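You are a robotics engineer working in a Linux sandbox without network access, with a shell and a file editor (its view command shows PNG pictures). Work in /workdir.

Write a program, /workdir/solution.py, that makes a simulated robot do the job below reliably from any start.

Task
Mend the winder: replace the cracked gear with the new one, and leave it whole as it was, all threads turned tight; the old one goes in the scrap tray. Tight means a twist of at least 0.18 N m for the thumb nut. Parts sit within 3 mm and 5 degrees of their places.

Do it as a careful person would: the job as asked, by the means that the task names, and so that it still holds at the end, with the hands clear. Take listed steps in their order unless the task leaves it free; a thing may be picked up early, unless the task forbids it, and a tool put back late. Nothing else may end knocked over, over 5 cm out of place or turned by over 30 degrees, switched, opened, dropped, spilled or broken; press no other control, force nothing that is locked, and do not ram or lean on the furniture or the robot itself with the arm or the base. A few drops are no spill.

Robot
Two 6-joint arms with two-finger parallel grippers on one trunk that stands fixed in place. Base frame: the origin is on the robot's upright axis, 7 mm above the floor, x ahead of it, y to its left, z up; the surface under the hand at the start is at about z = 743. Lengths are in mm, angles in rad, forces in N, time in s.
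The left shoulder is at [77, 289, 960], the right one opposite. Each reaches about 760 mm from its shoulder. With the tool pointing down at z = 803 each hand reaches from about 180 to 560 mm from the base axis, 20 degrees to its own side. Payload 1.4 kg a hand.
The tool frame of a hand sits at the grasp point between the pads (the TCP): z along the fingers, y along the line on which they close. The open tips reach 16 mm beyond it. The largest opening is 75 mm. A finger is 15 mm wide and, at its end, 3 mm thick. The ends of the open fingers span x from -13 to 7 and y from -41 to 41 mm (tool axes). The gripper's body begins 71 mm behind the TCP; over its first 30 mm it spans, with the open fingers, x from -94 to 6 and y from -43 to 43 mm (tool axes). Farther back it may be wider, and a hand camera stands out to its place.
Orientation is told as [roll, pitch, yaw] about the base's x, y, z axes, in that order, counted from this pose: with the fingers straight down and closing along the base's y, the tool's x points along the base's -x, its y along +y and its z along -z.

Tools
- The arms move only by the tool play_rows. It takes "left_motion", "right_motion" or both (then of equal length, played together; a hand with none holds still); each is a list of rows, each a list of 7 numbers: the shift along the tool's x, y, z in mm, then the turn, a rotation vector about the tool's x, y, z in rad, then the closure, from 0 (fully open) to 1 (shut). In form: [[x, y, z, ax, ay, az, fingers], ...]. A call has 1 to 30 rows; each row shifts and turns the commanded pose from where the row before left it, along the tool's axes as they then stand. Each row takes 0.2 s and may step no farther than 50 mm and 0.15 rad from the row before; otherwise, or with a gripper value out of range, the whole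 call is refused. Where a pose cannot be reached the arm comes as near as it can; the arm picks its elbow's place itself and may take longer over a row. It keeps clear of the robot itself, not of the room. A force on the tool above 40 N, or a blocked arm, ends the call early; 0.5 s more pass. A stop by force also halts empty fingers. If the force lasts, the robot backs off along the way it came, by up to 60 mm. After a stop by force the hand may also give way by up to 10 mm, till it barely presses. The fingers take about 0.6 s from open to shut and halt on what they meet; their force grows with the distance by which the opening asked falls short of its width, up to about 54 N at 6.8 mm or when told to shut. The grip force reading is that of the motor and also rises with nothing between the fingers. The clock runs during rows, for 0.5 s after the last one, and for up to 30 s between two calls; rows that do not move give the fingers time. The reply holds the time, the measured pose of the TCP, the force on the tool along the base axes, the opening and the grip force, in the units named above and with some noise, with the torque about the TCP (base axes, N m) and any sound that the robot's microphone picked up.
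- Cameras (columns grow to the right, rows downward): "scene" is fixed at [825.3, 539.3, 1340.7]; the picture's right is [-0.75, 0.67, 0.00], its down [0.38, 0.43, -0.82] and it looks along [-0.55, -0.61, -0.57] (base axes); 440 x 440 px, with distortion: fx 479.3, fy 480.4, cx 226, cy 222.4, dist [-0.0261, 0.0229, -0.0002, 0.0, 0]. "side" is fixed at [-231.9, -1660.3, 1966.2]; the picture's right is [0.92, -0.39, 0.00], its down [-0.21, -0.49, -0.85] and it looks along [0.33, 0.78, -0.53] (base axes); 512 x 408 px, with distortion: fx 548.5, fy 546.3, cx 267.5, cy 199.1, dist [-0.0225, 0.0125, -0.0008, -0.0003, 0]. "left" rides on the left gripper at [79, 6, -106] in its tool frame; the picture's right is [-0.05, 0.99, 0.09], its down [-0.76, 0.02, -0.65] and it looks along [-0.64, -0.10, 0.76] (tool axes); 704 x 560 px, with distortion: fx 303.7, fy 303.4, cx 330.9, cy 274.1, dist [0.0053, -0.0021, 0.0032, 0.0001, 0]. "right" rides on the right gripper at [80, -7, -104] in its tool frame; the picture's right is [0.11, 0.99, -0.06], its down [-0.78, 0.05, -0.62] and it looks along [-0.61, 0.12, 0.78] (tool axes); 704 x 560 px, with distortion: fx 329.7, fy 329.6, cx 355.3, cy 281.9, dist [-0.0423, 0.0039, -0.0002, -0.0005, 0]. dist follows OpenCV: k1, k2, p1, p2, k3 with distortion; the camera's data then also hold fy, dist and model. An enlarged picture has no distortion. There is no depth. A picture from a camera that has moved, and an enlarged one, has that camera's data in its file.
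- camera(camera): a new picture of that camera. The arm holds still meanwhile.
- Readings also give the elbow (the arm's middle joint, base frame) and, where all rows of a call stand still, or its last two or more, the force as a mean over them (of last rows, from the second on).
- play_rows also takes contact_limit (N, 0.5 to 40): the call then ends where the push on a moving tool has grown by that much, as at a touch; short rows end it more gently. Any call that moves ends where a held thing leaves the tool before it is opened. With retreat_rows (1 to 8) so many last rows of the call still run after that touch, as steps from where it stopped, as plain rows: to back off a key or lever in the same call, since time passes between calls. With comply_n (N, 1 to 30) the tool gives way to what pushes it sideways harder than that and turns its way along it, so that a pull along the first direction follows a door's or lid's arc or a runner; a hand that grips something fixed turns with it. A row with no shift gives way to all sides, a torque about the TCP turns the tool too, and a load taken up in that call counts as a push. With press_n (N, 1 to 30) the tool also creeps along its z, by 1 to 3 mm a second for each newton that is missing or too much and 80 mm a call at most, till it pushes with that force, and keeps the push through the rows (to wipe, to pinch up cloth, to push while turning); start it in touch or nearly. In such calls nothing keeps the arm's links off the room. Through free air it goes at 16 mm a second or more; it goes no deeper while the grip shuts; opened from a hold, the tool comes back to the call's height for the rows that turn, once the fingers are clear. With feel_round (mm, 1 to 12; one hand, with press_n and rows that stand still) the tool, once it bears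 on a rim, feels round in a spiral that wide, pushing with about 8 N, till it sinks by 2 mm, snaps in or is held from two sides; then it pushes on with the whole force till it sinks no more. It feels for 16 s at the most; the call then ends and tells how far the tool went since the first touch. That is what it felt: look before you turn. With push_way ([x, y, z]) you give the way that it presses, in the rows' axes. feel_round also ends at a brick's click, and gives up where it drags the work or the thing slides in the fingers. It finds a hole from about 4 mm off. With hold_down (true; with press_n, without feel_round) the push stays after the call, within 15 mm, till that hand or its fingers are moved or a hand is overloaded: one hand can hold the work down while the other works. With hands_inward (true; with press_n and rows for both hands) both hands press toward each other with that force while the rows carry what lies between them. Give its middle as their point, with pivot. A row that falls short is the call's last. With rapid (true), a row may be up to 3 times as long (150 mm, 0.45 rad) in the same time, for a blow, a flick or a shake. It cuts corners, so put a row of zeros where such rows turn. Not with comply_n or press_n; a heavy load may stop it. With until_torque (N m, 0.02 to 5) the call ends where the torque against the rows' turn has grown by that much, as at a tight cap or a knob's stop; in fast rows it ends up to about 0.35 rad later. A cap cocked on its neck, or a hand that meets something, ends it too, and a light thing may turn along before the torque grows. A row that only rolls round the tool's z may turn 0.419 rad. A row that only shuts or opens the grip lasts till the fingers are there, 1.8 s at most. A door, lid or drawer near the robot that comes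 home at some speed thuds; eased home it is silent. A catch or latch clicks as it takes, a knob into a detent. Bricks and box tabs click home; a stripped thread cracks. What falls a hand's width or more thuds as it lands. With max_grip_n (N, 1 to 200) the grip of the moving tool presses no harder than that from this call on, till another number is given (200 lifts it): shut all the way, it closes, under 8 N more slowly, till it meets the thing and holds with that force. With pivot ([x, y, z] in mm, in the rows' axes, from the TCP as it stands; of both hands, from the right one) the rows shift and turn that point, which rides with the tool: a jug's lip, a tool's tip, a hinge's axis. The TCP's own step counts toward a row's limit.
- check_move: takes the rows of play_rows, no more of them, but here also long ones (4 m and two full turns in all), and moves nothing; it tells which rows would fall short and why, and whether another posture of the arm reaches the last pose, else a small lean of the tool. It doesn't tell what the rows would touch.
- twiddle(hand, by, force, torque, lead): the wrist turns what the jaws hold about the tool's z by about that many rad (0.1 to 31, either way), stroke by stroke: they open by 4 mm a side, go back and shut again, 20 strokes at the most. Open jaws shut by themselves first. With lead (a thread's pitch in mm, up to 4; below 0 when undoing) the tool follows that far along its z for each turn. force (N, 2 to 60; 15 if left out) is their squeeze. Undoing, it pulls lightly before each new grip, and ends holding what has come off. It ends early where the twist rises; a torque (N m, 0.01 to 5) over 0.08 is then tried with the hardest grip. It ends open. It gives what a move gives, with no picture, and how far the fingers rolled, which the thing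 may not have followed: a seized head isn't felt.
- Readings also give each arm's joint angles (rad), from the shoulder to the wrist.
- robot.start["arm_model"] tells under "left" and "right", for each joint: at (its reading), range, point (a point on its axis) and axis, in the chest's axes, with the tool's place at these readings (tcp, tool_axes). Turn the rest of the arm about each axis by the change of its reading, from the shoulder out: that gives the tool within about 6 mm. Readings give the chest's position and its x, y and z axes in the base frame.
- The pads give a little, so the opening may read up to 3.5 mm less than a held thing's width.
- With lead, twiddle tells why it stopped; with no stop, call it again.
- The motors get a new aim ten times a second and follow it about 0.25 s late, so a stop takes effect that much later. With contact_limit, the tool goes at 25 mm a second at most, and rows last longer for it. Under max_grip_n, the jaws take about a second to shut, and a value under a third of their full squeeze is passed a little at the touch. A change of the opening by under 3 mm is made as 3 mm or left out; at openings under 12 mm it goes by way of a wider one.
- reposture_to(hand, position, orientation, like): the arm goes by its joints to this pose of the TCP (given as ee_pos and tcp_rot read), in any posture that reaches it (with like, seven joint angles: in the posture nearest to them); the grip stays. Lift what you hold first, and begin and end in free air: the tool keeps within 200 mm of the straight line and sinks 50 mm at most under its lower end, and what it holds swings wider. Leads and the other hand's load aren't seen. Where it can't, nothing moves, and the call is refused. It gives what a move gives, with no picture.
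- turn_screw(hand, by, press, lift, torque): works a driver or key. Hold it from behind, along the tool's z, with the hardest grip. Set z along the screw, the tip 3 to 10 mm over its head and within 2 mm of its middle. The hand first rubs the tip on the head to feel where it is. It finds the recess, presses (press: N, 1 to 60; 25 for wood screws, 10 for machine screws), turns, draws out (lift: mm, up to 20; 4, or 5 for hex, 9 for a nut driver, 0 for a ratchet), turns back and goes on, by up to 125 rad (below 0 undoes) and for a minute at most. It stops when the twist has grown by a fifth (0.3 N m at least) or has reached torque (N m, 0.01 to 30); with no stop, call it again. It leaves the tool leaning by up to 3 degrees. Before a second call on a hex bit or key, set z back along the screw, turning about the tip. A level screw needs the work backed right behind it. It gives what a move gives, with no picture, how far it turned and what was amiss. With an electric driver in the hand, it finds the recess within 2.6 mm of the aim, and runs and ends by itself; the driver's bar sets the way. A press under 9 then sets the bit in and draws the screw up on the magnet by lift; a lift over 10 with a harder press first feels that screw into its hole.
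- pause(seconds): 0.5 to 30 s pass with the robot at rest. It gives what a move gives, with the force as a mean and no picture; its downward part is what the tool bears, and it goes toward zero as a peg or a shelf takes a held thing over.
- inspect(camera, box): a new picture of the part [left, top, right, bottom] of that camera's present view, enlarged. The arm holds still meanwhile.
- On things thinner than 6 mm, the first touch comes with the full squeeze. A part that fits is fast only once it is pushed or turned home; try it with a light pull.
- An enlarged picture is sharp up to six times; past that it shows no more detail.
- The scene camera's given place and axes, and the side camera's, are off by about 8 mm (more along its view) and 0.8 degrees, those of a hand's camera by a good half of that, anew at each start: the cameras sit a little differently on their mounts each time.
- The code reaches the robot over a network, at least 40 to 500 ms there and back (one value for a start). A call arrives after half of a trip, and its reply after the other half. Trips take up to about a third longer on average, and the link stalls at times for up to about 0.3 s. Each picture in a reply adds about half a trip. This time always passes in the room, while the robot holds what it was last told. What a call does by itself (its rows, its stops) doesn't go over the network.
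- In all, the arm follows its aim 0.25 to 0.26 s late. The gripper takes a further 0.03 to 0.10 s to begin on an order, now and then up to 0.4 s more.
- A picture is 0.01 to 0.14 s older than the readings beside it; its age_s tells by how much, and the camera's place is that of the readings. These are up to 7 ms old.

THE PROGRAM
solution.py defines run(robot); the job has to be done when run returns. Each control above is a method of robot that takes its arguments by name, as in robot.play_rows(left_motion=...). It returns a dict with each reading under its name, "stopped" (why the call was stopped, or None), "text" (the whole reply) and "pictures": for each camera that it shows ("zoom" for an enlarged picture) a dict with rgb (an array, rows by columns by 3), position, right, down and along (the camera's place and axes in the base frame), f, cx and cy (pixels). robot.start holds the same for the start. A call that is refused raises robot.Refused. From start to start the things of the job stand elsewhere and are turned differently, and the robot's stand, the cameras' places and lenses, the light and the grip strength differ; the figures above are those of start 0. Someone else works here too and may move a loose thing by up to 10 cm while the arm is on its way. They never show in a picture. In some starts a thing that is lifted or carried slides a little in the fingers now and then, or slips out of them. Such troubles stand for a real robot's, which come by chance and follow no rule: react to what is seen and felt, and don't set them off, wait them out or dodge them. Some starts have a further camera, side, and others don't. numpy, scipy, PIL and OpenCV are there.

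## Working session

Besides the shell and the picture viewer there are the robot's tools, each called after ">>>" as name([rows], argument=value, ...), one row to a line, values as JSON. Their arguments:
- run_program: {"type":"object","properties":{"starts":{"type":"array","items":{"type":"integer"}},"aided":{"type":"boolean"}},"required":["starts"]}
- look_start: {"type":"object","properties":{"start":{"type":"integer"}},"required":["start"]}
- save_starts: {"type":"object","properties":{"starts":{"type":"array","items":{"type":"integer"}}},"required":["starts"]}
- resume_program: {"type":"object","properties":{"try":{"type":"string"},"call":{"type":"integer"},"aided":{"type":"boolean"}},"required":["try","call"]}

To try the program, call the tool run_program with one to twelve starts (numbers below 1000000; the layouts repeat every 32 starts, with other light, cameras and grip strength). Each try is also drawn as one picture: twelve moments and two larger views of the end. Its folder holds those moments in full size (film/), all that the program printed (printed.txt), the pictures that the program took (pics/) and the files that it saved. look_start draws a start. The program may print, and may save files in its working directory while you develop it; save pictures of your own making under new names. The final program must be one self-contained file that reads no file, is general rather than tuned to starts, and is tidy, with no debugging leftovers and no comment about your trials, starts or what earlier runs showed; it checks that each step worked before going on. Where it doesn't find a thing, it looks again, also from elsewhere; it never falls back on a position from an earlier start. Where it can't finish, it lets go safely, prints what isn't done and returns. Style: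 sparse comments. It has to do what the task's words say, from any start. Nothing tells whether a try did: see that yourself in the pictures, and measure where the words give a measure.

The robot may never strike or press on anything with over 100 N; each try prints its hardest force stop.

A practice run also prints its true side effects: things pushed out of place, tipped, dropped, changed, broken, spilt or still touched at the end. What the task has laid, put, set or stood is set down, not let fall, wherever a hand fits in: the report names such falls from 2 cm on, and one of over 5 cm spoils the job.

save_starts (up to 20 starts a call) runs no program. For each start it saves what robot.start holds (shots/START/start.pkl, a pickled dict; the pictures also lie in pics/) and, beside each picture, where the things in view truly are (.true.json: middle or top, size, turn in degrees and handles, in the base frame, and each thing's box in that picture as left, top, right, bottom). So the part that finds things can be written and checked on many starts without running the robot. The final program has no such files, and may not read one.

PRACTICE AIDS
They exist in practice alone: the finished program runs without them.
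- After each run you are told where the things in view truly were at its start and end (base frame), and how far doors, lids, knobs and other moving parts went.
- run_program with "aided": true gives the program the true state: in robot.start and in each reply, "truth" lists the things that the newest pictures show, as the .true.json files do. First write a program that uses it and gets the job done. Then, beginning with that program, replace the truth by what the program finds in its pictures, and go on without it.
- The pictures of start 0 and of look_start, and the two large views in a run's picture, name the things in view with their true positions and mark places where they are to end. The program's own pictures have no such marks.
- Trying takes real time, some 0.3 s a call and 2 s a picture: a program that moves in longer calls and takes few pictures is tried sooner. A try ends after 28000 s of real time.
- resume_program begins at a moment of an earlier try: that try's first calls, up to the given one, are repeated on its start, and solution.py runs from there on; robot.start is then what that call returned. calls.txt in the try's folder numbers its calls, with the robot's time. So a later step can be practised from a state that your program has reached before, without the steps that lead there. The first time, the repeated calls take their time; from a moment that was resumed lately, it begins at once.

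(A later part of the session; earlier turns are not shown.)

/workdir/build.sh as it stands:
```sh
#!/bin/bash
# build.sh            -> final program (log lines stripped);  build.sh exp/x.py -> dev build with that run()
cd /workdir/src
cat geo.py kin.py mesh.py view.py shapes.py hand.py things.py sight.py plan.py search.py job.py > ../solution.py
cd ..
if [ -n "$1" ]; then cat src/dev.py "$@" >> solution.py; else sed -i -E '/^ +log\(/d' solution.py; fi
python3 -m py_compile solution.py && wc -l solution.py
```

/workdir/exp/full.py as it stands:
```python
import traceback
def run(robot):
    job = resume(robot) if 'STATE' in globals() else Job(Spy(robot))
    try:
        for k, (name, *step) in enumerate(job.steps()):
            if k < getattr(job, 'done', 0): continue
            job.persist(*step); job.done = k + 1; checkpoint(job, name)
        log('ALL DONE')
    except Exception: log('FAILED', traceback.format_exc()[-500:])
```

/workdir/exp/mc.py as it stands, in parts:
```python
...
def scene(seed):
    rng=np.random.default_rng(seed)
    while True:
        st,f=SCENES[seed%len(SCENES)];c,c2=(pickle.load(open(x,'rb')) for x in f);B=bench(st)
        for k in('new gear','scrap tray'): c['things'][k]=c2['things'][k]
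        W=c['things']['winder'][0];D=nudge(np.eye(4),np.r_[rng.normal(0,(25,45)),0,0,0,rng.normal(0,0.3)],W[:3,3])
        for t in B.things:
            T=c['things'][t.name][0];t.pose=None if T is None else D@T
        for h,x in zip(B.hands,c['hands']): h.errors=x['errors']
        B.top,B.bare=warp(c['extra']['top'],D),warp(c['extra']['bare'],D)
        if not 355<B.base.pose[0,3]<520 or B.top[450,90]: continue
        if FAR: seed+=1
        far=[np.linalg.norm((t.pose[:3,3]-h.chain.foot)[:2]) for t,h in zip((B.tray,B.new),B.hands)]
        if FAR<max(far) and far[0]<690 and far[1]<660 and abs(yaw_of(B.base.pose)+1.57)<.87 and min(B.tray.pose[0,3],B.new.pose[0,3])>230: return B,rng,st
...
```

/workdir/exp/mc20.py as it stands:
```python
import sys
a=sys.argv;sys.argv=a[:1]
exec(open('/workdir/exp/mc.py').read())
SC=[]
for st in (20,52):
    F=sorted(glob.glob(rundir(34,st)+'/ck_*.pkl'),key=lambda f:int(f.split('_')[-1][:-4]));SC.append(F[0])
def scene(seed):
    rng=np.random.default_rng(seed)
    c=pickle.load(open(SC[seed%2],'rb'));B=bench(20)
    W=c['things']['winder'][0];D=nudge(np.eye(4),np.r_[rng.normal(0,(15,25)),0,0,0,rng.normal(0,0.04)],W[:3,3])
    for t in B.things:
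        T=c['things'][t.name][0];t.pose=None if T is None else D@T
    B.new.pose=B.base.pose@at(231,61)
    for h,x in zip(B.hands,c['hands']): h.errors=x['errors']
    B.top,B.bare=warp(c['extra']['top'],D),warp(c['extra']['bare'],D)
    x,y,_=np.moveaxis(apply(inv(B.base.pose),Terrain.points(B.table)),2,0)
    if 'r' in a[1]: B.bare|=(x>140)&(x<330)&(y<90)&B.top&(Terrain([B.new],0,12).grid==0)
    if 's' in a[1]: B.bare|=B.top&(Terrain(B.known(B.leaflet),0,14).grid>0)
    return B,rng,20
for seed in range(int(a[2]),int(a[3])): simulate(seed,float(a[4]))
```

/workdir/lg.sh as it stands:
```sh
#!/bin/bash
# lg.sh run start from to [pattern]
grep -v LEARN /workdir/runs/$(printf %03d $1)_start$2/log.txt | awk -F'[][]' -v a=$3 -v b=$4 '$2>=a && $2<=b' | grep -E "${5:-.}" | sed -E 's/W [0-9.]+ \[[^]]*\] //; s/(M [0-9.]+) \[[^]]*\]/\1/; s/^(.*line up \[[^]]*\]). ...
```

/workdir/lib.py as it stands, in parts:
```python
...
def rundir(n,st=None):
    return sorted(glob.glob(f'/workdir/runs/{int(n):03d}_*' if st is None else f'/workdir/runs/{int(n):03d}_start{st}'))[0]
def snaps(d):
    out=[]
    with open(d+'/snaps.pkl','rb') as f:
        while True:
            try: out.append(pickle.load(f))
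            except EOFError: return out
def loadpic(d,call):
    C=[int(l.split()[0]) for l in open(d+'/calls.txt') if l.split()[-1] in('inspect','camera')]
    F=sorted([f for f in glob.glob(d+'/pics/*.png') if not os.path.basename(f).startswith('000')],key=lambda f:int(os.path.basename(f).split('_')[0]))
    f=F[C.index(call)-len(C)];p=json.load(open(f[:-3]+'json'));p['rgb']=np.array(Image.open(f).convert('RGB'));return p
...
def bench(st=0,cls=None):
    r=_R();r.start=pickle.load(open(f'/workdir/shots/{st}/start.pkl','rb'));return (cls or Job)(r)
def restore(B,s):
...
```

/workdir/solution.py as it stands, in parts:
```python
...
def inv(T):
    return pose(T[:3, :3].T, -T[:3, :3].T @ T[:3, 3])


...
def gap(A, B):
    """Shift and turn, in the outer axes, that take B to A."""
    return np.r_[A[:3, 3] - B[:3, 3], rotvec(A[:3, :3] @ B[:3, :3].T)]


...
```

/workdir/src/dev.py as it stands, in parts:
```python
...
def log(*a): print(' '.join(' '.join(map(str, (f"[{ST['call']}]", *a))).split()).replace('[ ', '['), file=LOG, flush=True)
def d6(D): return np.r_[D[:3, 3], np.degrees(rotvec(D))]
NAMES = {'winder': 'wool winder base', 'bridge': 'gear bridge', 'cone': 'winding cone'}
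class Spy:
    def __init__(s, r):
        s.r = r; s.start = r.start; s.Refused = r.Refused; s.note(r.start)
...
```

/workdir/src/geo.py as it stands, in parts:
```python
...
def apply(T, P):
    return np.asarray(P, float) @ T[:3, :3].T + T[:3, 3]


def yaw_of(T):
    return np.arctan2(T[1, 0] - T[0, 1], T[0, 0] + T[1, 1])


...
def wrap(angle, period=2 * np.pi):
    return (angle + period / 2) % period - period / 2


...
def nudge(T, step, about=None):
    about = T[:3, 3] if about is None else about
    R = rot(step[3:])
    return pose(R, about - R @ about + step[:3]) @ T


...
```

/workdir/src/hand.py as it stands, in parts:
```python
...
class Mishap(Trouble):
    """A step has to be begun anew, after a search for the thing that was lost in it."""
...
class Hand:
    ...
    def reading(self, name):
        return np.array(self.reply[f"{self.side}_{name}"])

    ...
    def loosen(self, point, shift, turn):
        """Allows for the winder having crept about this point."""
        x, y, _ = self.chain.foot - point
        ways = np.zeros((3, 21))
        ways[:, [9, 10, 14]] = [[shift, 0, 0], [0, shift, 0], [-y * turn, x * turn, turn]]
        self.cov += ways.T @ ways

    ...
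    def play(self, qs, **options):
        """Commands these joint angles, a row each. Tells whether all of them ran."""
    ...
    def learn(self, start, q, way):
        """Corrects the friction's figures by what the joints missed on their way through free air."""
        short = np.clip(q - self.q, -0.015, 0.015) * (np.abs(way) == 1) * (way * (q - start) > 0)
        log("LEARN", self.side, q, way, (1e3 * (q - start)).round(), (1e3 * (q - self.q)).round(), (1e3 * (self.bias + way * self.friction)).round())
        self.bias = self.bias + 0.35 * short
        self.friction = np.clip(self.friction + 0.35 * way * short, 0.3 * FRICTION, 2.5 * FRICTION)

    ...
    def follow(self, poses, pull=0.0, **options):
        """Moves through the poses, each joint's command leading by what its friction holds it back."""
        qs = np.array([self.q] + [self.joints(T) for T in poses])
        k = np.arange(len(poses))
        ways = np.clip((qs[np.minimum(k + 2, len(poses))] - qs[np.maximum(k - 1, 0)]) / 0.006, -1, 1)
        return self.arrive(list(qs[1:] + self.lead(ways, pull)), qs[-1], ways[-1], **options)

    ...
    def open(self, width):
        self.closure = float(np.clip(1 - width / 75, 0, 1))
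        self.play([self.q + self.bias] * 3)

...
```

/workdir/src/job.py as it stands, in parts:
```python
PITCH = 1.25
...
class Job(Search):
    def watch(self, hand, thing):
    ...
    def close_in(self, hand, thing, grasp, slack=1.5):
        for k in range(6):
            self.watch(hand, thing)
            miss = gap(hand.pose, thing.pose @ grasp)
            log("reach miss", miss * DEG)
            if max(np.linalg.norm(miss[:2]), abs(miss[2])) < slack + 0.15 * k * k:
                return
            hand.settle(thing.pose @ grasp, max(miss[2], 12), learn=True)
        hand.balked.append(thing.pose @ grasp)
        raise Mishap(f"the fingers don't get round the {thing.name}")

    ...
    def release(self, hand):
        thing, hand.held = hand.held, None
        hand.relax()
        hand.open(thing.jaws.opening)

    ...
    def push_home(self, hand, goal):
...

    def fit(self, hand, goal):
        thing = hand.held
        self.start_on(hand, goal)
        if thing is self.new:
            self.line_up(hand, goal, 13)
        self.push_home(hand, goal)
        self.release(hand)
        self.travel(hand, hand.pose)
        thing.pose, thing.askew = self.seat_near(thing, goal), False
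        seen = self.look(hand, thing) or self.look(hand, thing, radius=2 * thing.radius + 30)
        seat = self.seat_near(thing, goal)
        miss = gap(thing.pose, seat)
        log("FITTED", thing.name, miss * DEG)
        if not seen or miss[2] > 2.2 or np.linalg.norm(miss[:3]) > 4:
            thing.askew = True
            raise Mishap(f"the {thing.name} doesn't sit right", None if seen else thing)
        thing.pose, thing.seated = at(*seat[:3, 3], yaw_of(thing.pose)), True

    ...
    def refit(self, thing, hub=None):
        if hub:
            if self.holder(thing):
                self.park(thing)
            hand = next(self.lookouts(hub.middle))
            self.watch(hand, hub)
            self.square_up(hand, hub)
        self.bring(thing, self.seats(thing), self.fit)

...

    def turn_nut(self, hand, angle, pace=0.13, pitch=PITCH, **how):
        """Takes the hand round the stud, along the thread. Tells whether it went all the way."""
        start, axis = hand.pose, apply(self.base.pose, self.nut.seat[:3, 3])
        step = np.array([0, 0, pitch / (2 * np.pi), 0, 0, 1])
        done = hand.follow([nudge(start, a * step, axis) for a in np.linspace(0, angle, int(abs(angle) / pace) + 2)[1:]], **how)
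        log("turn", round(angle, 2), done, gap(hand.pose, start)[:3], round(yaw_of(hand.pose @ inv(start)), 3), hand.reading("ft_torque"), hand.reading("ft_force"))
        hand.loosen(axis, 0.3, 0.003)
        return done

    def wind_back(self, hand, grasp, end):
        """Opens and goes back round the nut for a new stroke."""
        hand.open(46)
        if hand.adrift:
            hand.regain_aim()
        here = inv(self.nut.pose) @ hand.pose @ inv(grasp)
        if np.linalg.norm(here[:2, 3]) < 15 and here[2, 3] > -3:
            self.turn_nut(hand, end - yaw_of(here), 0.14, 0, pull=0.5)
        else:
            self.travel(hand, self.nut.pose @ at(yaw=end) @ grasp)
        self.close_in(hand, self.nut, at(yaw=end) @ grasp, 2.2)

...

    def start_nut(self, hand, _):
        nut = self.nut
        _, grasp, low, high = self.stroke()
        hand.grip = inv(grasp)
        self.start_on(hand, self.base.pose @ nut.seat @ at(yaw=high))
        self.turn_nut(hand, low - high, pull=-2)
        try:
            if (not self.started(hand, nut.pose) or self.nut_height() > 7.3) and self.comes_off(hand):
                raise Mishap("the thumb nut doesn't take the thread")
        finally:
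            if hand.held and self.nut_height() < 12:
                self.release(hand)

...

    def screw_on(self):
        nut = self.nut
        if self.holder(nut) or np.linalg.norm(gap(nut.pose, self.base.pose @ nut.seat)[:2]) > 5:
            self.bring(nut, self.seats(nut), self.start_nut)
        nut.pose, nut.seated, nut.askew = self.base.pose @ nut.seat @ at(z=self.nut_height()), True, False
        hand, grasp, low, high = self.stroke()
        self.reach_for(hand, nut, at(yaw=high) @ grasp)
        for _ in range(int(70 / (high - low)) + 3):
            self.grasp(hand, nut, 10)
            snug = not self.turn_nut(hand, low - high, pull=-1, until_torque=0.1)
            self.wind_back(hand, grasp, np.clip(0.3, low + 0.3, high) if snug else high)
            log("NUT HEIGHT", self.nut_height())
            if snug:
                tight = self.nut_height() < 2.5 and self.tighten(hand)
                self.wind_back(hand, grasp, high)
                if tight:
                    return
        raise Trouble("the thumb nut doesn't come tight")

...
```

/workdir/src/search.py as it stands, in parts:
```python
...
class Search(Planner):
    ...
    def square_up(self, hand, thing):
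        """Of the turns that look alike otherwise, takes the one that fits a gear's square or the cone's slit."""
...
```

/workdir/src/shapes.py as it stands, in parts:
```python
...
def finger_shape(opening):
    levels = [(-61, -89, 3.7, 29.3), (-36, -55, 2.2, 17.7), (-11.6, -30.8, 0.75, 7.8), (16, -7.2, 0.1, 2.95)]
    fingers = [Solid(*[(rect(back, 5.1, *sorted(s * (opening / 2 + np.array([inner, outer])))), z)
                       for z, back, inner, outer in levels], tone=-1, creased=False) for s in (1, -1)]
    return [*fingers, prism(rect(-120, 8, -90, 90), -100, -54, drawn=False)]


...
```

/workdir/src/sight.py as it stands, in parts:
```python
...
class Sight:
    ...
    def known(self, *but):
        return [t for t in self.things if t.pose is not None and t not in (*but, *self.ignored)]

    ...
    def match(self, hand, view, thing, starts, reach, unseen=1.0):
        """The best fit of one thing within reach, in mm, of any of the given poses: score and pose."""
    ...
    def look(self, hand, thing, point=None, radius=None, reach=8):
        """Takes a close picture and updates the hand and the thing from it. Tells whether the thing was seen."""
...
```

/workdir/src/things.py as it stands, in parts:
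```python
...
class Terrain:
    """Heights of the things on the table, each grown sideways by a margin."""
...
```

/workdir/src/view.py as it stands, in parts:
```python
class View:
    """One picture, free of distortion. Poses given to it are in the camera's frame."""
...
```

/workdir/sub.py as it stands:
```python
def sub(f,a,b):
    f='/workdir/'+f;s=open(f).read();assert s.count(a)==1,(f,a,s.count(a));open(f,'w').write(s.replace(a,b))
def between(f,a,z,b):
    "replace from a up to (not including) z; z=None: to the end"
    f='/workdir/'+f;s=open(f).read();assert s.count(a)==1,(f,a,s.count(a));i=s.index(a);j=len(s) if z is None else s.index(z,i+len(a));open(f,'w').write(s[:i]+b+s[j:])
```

```bash
cd /workdir && ./lg.sh 34 52 690 770 | grep -v "stops so far: 1, the hardest at 40 N'\]$" | cut -c1-130 | head -50
```

```text
[691] TWIST [0. 0.15 0.15 0.2 0.29 0.29 0.28 0.31 0.33 0.37 0.35 0.36 0.39 0.44] -0.135 [0.14 -1.17 -0.7 ] [-3.6 -1.2 8.7]
[694] turn 1.53 True [-2.77 -3.42 1.58] 1.515 [0.01 -0.06 -0.04] [-0.7 1.1 -1.1]
[695] LOOK left thumb nut True M 0.65 [-102. 0. 40.6] y0.0 t0.0 TRUE [-102 0 41] y82 t0
[695] reach miss [-2.45 -3.01 0.17 -0.91 -1.37 -1. ]
[698] LOOK left thumb nut True M 0.65 [-102. 0. 40.5] y0.0 t0.0 TRUE [-102 0 41] y82 t0
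[698] reach miss [0.39 0.82 1.47 -0.11 0.07 -0.39]
[698] CHECKPOINT screw on the thumb nut 2063 1619.7
[702] LOOK left scrap tray True M 0.80 [-286.5 30.8 -2.3] y-176.7 t0.4 TRUE [-287 30 0] y3 t0
[703] LOOK left cracked gear True M 0.58 [-290.1 31.6 4. ] y-87.0 t0.2 TRUE [-286 32 4] y-87 t0
[704] LOOK left crank True M 0.71 [-162.7 20.4 -0.2] y-29.3 t0.2 TRUE [-162 20 0] y-29 t0
[705] LOOK left cone True M 0.76 [-185.2 -47.7 -1.6] y-43.8 t0.3 TRUE [-185 -48 0] y-44 t0
[708] LOOK left crank False M 0.16 [-173.5 30.9 1.5] y-29.4 t0.3 TRUE [-162 20 0] y-29 t0
[709] LOOK left crank True M 0.67 [-162.7 21.3 0.2] y-29.3 t0.2 TRUE [-162 20 0] y-29 t0
[709] reach miss [-2.67 13.49 49.73 -0.41 0.19 -0.14]
[712] LOOK left crank True M 0.62 [-161.9 19.8 0.1] y-29.4 t0.2 TRUE [-162 20 0] y-29 t0
[712] reach miss [-1.32 2.95 10.38 0.15 0.35 0.1 ]
[715] LOOK left crank True M 0.62 [-161.8 19.5 -0.1] y-29.4 t0.1 TRUE [-162 20 0] y-29 t0
[715] reach miss [-3.19 4.05 9.05 0.59 1.05 -0.23]
[718] LOOK left crank True M 0.61 [-162.1 19.9 0.2] y-29.3 t0.2 TRUE [-162 20 0] y-29 t0
[718] reach miss [-7.84 -3.88 9.28 -1.38 1.57 -0.63]
[721] LOOK left crank True M 0.61 [-162. 21.6 -0. ] y-29.1 t0.4 TRUE [-162 20 0] y-29 t0
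[721] reach miss [-13.77 -6.34 4.4 -1.56 2.68 -0.7 ]
[724] LOOK left crank True M 0.58 [-162.3 22.1 0. ] y-29.0 t0.5 TRUE [-162 20 0] y-29 t0
[724] reach miss [-12.4 -6.64 5.87 -2.07 3.05 -1.13]
[726] MISHAP the fingers don't get round the crank
[731] LOOK left scrap tray True M 0.80 [-287.6 32.5 -2.4] y-176.5 t0.4 TRUE [-287 30 0] y3 t0
[732] LOOK left cracked gear True M 0.59 [-291.3 33.3 4.1] y-86.7 t0.4 TRUE [-286 32 4] y-87 t0
[733] LOOK left crank True M 0.71 [-163.6 22.8 -1. ] y-28.9 t0.4 TRUE [-162 20 0] y-29 t0
[734] LOOK left cone True M 0.76 [-185.9 -45.5 -2.2] y-43.7 t0.5 TRUE [-185 -48 0] y-44 t0
[737] LOOK left crank True M 0.69 [-164.3 20.9 0.1] y-29.1 t0.2 TRUE [-162 20 0] y-29 t0
[737] reach miss [-3.63 0.5 31.71 0.19 1.17 -0.03]
[740] LOOK left crank True M 0.65 [-162.7 25.8 -0. ] y-28.1 t0.2 TRUE [-163 26 0] y-28 t0
[740] reach miss [-13.26 2.9 -1.61 2.42 2.17 -0.22]
[742] TEXT play_rows ['stops so far: 1, the hardest at 40 N', 'stopped in row 4 (left hand): the force on the tool passed its limi
[743] LOOK left crank True M 0.67 [-163.9 26.7 -0.1] y-27.9 t0.2 TRUE [-163 26 0] y-28 t0
[743] reach miss [-1.96 -1.71 -2.75 0.25 0.74 -0.75]
[746] LOOK left crank True M 0.66 [-163.3 26.9 -0.2] y-28.0 t0.2 TRUE [-163 26 0] y-28 t0
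[746] reach miss [-4.87 0.29 -2.72 0.08 1.07 0.02]
[749] LOOK left crank True M 0.67 [-163.3 26.9 -0.3] y-27.9 t0.2 TRUE [-163 26 0] y-28 t0
[749] reach miss [-1.12 1.28 -2.66 0.5 0.51 -0.29]
[751] lift 0 [-2.51 0.54 0.23 0.02 0.18 -0. ]
[752] LOOK left crank True M 0.71 [-161.1 29. 17.9] y-30.5 t0.3 TRUE [-160 28 18] y-31 t0
[756] LOOK left crank True M 0.66 [-135.1 107.5 10.1] y-97.0 t0.6 TRUE [-133 107 10] y-97 t1
[758] set down [-0.12 -2.47 -0.19 0.31 -0.04 0.27]
[759] LOOK left crank True M 0.60 [-135. 101.7 -0.1] y-97.3 t0.2 TRUE [-134 101 0] y-98 t0
[763] LOOK left crank True M 0.65 [-135. 102.8 -0.1] y-97.2 t0.1 TRUE [-133 102 0] y-97 t0
[767] LOOK left scrap tray True M 0.85 [-286.8 31.3 -2.5] y-176.7 t0.4 TRUE [-287 30 0] y3 t0
[768] LOOK left cracked gear True M 0.59 [-290.3 32.1 4. ] y-87.0 t0.2 TRUE [-286 32 4] y-87 t0
[769] LOOK left crank True M 0.67 [-134.1 102.8 -0.6] y-97.3 t0.1 TRUE [-133 102 0] y-97 t0
[770] LOOK left cone True M 0.72 [-185.4 -47.1 -1.6] y-43.9 t0.3 TRUE [-185 -48 0] y-44 t0
```

```bash
cd /workdir && cat > /tmp/w7.py <<'E'
import re,glob,numpy as np,collections
D=collections.defaultdict(list);big=[]
for f in sorted(glob.glob('runs/0[23][12349]_*/log.txt')):
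    if int(f[5:8])<29: continue
    L=[l for l in open(f) if 'LEARN' not in l]
    for a,b,p in zip(L[1:],L[2:],L):
        m=re.match(r'\[(\d+)\] LOOK \w+ (.*?) True .*M [\d.]+ \[([^\]]*)\] \[([^\]]*)\]',a)
        if m and 'reach miss' not in b and 'set down' not in b and 'set down' not in p and 'lift' not in p and m[2]!='winder' and abs(float(m[4].split()[2]))<7:
            d=np.hypot(*map(float,m[3].split()[:2]));D[m[2]].append(d)
            if d>9: big.append((f[5:-8],m[1],m[2][:6],round(d)))
for k,v in D.items(): print(k,len(v),np.quantile(v,[.5,.9,.99,1]).round(1))
print(len(big),big[:60])
E
./py /tmp/w7.py | cut -c1-2500 | head -20
```

```text
new gear 162 [ 2.5  8.3 19.  21.3]
scrap tray 391 [ 2.2  4.6 10.5 13.2]
cone 297 [2.  5.3 7.6 8.3]
crank 294 [ 2.   5.3 13.9 15.1]
thumb nut 166 [ 1.3  3.7  5.8 29.5]
bridge 162 [1.4 3.2 5.4 5.9]
cracked gear 179 [ 2.6  5.   8.9 11.7]
30 [('029_start164', '95', 'new ge', 10), ('029_start164', '243', 'new ge', 10), ('029_start164', '279', 'new ge', 11), ('029_start164', '309', 'new ge', 11), ('029_start171', '411', 'cracke', 9), ('029_start171', '621', 'scrap ', 9), ('029_start171', '622', 'cracke', 12), ('031_start201', '283', 'scrap ', 12), ('031_start201', '413', 'crank', 10), ('032_start260', '85', 'new ge', 13), ('032_start260', '113', 'new ge', 19), ('032_start260', '242', 'new ge', 14), ('032_start260', '269', 'new ge', 19), ('032_start260', '308', 'new ge', 19), ('032_start260', '340', 'new ge', 21), ('032_start261', '235', 'scrap ', 12), ('032_start261', '248', 'scrap ', 13), ('032_start265', '71', 'scrap ', 12), ('032_start265', '95', 'scrap ', 10), ('032_start265', '215', 'scrap ', 9), ('032_start265', '243', 'scrap ', 10), ('032_start265', '426', 'scrap ', 9), ('032_start265', '698', 'scrap ', 9), ('032_start271',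 '46', 'new ge', 16), ('034_start52', '470', 'thumb ', 29), ('034_start52', '472', 'crank', 13), ('034_start52', '513', 'crank', 14), ('034_start52', '552', 'crank', 14), ('034_start52', '592', 'crank', 14), ('034_start52', '704', 'crank', 15)]
```

```bash
cd /workdir && cat > /tmp/e8.py <<'E'
from sub import sub
sub('src/job.py','''        for k in range(6):
            self.watch(hand, thing)
            miss = gap(hand.pose''','''        planned, learnt = thing.pose, (hand.friction, hand.bias)
        for k in range(6):
            self.watch(hand, thing)
            if np.linalg.norm(gap(thing.pose, planned)[:2]) > 9:
                raise Mishap(f"the {thing.name} isn't quite where it was")
            miss = gap(hand.pose''')
sub('src/job.py','''        hand.balked.append(thing.pose @ grasp)
''','''        hand.friction, hand.bias = learnt
        hand.balked.append(thing.pose @ grasp)
''')
sub('src/hand.py','''        """Corrects the friction's figures by what the joints missed on their way through free air."""
''','''        """Corrects the friction's figures by what the joints missed, unless the wrist shows that the hand met something."""
        if abs(q - self.q)[3] > 0.04:
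            return
''')
s=open('src/job.py').read()
a=s.index('    def turn_nut(');b=s.index('    def wind_back(')
s=s[:a]+s[b:]
s=s.replace('self.turn_nut(hand, ','self.turn(hand, self.nut, ')
s=s.replace('''    def fit(self, hand, goal):
''','''    def turn(self, hand, thing, angle, pace=0.13, pitch=PITCH, **how):
        """Takes the hand round a part's shaft, along the thread. Tells whether it went all the way."""
        start, axis = hand.pose, apply(self.base.pose, thing.seat[:3, 3])
        step = np.array([0, 0, pitch / (2 * np.pi), 0, 0, 1])
        done = hand.follow([nudge(start, a * step, axis) for a in np.linspace(0, angle, int(abs(angle) / pace) + 2)[1:]], **how)
        log("turn", round(angle, 2), done, gap(hand.pose, start)[:3], round(yaw_of(hand.pose @ inv(start)), 3), hand.reading("ft_torque"), hand.reading("ft_force"))
        hand.loosen(axis, 0.3, 0.003)
        return done

    def reset_gears(self, hand):
        """Turns the gears back, by the cone, to how they stood; a little beyond it takes up the square's play."""
        back = wrap(yaw_of(inv(self.cone.pose) @ self.base.pose), np.pi / 2)
        if abs(back) > 0.04:
            for angle in (back + 0.04 * np.sign(back), -0.04 * np.sign(back)):
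                self.turn(hand, self.cone, angle, 0.02, 0)
                self.watch(hand, self.cone)

    def fit(self, hand, goal):
''').replace('''        self.push_home(hand, goal)
        self.release(hand)
''','''        self.push_home(hand, goal)
        if thing is self.cone:
            self.reset_gears(hand)
        self.release(hand)
''')
for f in ('unscrew','start_nut','screw_on'):
    a=s.index('    def '+f+'(');b=s.index('    def ',a+10)
    s=s[:a]+s[a:b].replace('self.turn(hand, self.nut, ','self.turn(hand, nut, ')+s[b:]
open('src/job.py','w').write(s)
E
./py /tmp/e8.py; cat > /tmp/t2.py <<'E'
from lib import *
import lib
B=bench()
for n,st in ((34,19),(34,16),(34,51),(32,260),(32,205),(32,264),(31,227),(29,195)):
    d=rundir(n,st);k=0
    for s in snaps(d):
        if 'crank' in s['seated'] or 'bridge' not in s['seated'] or s['held'] or s['tag'] not in('bridge','winder'): continue
        h=restore(B,s);v=View(loadpic(d,s['call']));h.picture=lambda *a:v
        cam=s['camera'];h.mount=inv(h.pose)@cam
        out=[];lib.log=lambda *a:out.append(a[1]);T=s['truth']
        B.hiders=lambda hand,*but:[(finger_shape(s['width']),inv(s['mount'])),*[(t.shape,inv(cam)@t.pose) for t in B.known(*but)]]
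        y0=np.degrees(yaw_of(inv(B.base.pose)@B.wheel.pose));B.square_up(h,B.wheel)
        print(st,s['call'],round(v.f/apply(inv(cam),B.wheel.middle)[2],1),round(y0),round(np.degrees(yaw_of(inv(B.base.pose)@B.wheel.pose))),T['large gear']['yaw']-T['wool winder base']['yaw'],out[0][:10]);k+=1
        if k>3: break
E
./py /tmp/t2.py | head -40
```

```text
19 229 2.5 9 90 0.0 [0.62 0.37 0.29 0.24 0.23 0.26 0.27 0.38 0.58 0.78]
19 232 2.8 9 0 0.0 [0.47 0.35 0.26 0.23 0.27 0.26 0.28 0.31 0.53 0.71]
16 247 2.5 0 -90 1.0 [0.65 0.52 0.35 0.24 0.22 0.23 0.26 0.22 0.37 0.51]
16 250 2.8 0 0 1.0 [0.66 0.47 0.31 0.22 0.19 0.14 0.2  0.19 0.27 0.54]
16 253 2.8 0 0 1.0 [0.59 0.42 0.3  0.21 0.2  0.17 0.21 0.19 0.27 0.43]
16 256 2.8 0 -90 1.0 [0.56 0.47 0.32 0.2  0.14 0.16 0.17 0.19 0.27 0.42]
51 220 2.4 0 0 0.0 [0.74 0.59 0.4  0.3  0.21 0.18 0.22 0.24 0.38 0.53]
51 223 2.8 0 0 0.0 [0.71 0.55 0.33 0.28 0.25 0.25 0.21 0.29 0.32 0.48]
51 226 2.8 0 -90 0.0 [0.69 0.56 0.38 0.33 0.28 0.3  0.26 0.31 0.38 0.5 ]
260 282 2.8 0 0 0.0 [0.71 0.45 0.32 0.21 0.19 0.15 0.17 0.18 0.3  0.49]
260 285 3.3 0 -90 0.0 [0.57 0.33 0.26 0.22 0.18 0.14 0.15 0.22 0.25 0.4 ]
260 288 3.3 0 0 0.0 [0.56 0.36 0.25 0.24 0.21 0.18 0.17 0.18 0.23 0.36]
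205 229 2.3 0 0 0.0 [0.79 0.58 0.42 0.32 0.29 0.27 0.3  0.34 0.43 0.61]
205 232 2.4 0 0 0.0 [0.73 0.53 0.39 0.32 0.24 0.15 0.17 0.28 0.37 0.55]
264 212 1.9 0 -90 0.0 [0.71 0.64 0.45 0.34 0.25 0.2  0.24 0.32 0.4  0.56]
264 215 1.9 0 0 0.0 [0.66 0.58 0.39 0.25 0.24 0.22 0.22 0.29 0.38 0.52]
227 218 2.5 0 -90 0.0 [0.78 0.53 0.41 0.24 0.17 0.16 0.22 0.32 0.38 0.6 ]
227 221 2.7 0 -90 0.0 [0.69 0.47 0.3  0.22 0.18 0.16 0.2  0.23 0.34 0.54]
227 224 2.6 0 0 0.0 [0.68 0.48 0.29 0.21 0.17 0.18 0.19 0.25 0.36 0.54]
227 363 1.8 0 0 0.0 [0.61 0.48 0.33 0.28 0.24 0.25 0.25 0.32 0.4  0.48]
195 199 2.5 0 -90 0.0 [0.83 0.59 0.45 0.32 0.24 0.24 0.25 0.24 0.38 0.61]
195 201 2.8 0 0 0.0 [0.75 0.55 0.38 0.27 0.24 0.22 0.23 0.28 0.4  0.59]
195 203 2.9 0 -90 0.0 [0.73 0.56 0.37 0.26 0.23 0.2  0.23 0.29 0.35 0.59]
```

```bash
cd /workdir && cat > /tmp/e9.py <<'E'
from sub import sub
sub('src/job.py','            self.watch(hand, hub)\n','            self.look(hand, self.base, hub.middle, 90)\n')
sub('exp/mc.py',"        if not 355<B.base","        B.bare|=B.top&(Terrain(B.known(B.leaflet),0,14).grid>0)\n        if not 355<B.base")
E
./py /tmp/e9.py
(timeout 570 ./py exp/mc.py x 0 16 0.3 > /tmp/a.txt 2>&1 &  timeout 570 ./py exp/mc.py x 16 32 0.3 > /tmp/b.txt 2>&1; wait); cut -c1-330 /tmp/a.txt /tmp/b.txt | sed -E 's/ \| stroke l 3.2//g; s/ \| /|/g'| head -32
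```

```text
0 s15 [398, 504]|cone r17|crank l17|bridg r9 [284 -34  15]|crack l34|MOVE new g|new g r34|bridg r9|thumb l17|crank l17|cone r17 t23
1 s12 [207, 626]|new g r43|cone r43|crank r34|bridg r17 [260 -58   0]|crack r26|new g r26|bridg r9|thumb l9|crank r34|cone r43 t28
2 s11 [523, 332]|cone l17|crank r26|bridg l17 [-340  -10  -22]|crack l17|MOVE new g|new g r17|bridg l9|thumb l17|crank r26|cone l17 t22
3 s9 [518, 411]|cone r17|crank l17|bridg r9 [284 -28   0]|crack l17|new g r17|MOVE bridg|bridg r9|thumb l17|crank l17|cone r17 t22
4 s8 [318, 512]|cone r17|crank l17|bridg l17 [-160 -112    8]|crack l26|MOVE new g|new g r17|MOVE bridg|bridg l9|thumb l17|crank l17|MOVE cone|cone r17 t22
5 s6 [292, 554]|cone r34|crank r17|bridg r34 [-184  -88  172]|crack r17|MOVE new g|new g r34|MOVE bridg|MOVE bridg|bridg r26*38 [-184  -94  172]|bridg r26|thumb r17|crank r17|cone r34 t23
6 s4 [452, 477]|cone r26|crank l17|bridg r34 [344 -46 -15]|crack l17|new g r17|bridg r34|thumb l17|crank l17|cone r26 t20
7 s3 [440, 534]|cone r26|crank l17|bridg l17 [-388   74  105]|crack l26|MOVE new g|MOVE new g|new g r26|bridg l17|MOVE thumb|thumb l17|crank l17|cone r26 t22
8 s1 [442, 415]|cone r17|crank r17|stroke r 3.2|bridg r9 [-148 -100    0]|crack r17|new g r17|bridg r9|thumb r17|stroke r 3.2|crank r17|cone r17 t21
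9 s0 [497, 341]|cone r17|crank l17|bridg r17 [284 -34   0]|crack l17|new g r17|bridg r9|thumb l17|crank l17|cone r17 t23
10 s13 [266, 487]|cone l34|crank r17|bridg r0 [272  -4  15]|crack r17|new g r17|bridg r9|thumb l17|crank r17|cone l34 t23
11 s2 [351, 556]|cone r26|crank r17|bridg l17 [-268  -34   -8]|crack l26|MOVE new g|new g r34|bridg l17|thumb l17|crank r17|cone r17 t20
12 s7 [337, 537]|cone r26|crank l17|bridg r26 [272 -94   0]|crack l26|new g r17|MOVE bridg|bridg r9|thumb l17|MOVE crank|crank l17|cone r26 t21
13 s14 [416, 526]|cone r26|crank l17|bridg r26 [284 -10   0]|crack l17|new g r17|MOVE bridg|bridg r9 [284  -4   0]|MOVE bridg|bridg r9 [236 -10  30]|bridg l34|thumb l17|crank l17|MOVE cone|cone r17 t25
14 s10 [399, 434]|cone r17|crank r17|stroke r 3.2|bridg r9 [260   8  -8]|crack r26|new g r17|bridg r9|thumb r17|stroke r 3.2|crank r17|cone r17 t23
15 s5 [339, 373]|cone r17|crank r17|bridg r9 [344 128 -23]|crack l34|MOVE new g|new g r9|bridg r9|thumb r17|crank r17|MOVE cone|MOVE cone|cone r17 t22
16 s15 [336, 511]|cone l34|crank r17|bridg r17 [284 -34  15]|crack l26|new g r17|bridg r9|MOVE thumb|thumb r17|MOVE crank|crank r34|cone r26 t24
17 s12 [271, 585]|cone r17|crank l34|bridg r9 [296 -46   7]|crack l17|new g r34|MOVE bridg|MOVE bridg|bridg r9|thumb r17|crank l26|MOVE cone|cone r17 t24
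18 s11 [625, 326]|cone r17|crank l26|stroke l 2.5|bridg r9 [248   8  30]|crack l34|MOVE new g|new g r26|MOVE bridg|MOVE bridg|bridg r9|thumb l17|stroke l 2.5|crank l26|cone r17 t20
19 s9 [470, 472]|cone r17|crank l17|bridg l9 [-292  -82   15]|crack l17|MOVE new g|new g r17|bridg l9|thumb l17|crank l17|cone r17 t23
20 s8 [345, 508]|cone r26|crank l9|bridg l9 [-256 -100   15]|crack l17|new g r17|bridg l9|MOVE thumb|thumb l17|crank l17|cone r17 t21
21 s6 [382, 529]|cone r34|crank l17|bridg l9 [-172 -100    0]|crack l17|MOVE new g|new g r26|MOVE bridg|bridg l9|thumb l17|crank l17|MOVE cone|cone r34 t19
22 s4 [342, 515]|cone r17|crank r17|bridg r9 [284 -46   8]|crack r26|new g r17|bridg r9|thumb r17|crank r17|cone r17 t22
23 s3 [436, 564]|cone r26|crank l17|bridg l17 [-388   74  105]|crack l26|MOVE new g|MOVE new g|new g r26|bridg l17|thumb l17|MOVE crank|crank l9|cone r26 t18
24 s1 [455, 477]|cone r17|crank r17|stroke r 3.2|bridg r9 [-148 -100    0]|crack r34|new g r17|bridg r9|thumb r17|stroke r 3.2|crank r17|MOVE cone|cone r34 t19
25 s0 [436, 443]|cone l26|crank l17|bridg r9 [284 -34   0]|crack l17|new g r17|MOVE bridg|MOVE bridg|bridg r9|thumb l17|crank l17|cone l26 t22
26 s13 [315, 451]|cone r17|crank l26|bridg l17 [-136 -112    8]|crack r26|new g r17|MOVE bridg|MOVE bridg|bridg r26|MOVE thumb|thumb r17|crank l26|cone r17 t22
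27 s2 [405, 565]|cone r26|crank r26|bridg l26 [-256  -40   -7]|crack l34|new g r26|bridg l26|thumb l17|MOVE crank|crank r17|cone r26 t17
28 s7 [245, 538]|cone r17|crank r17|bridg r17 [308 -76  15]|crack r17|MOVE new g|new g r34|bridg r17|thumb r17|crank r17|cone r17 t24
29 s14 [451, 466]|cone r17|crank l17|bridg r9 [284  -4   0]|crack l26|MOVE new g|new g r17|bridg r17|MOVE thumb|thumb l17|crank l17|cone r17 t22
30 s10 [350, 494]|cone r17|crank l17|bridg r9 [260   8   0]|crack l26|new g r17|bridg r9|thumb l17|crank l17|MOVE cone|MOVE cone|cone r17 t23
31 s5 [333, 407]|cone r17|crank l26|bridg r9 [272  -4   0]|crack l26|new g r17|bridg r9|MOVE thumb|thumb l17|crank l17|cone r17 t22
```

```bash
cd /workdir && ./build.sh exp/full.py && cp -r src old/src34
```

```text
2097 solution.py
```

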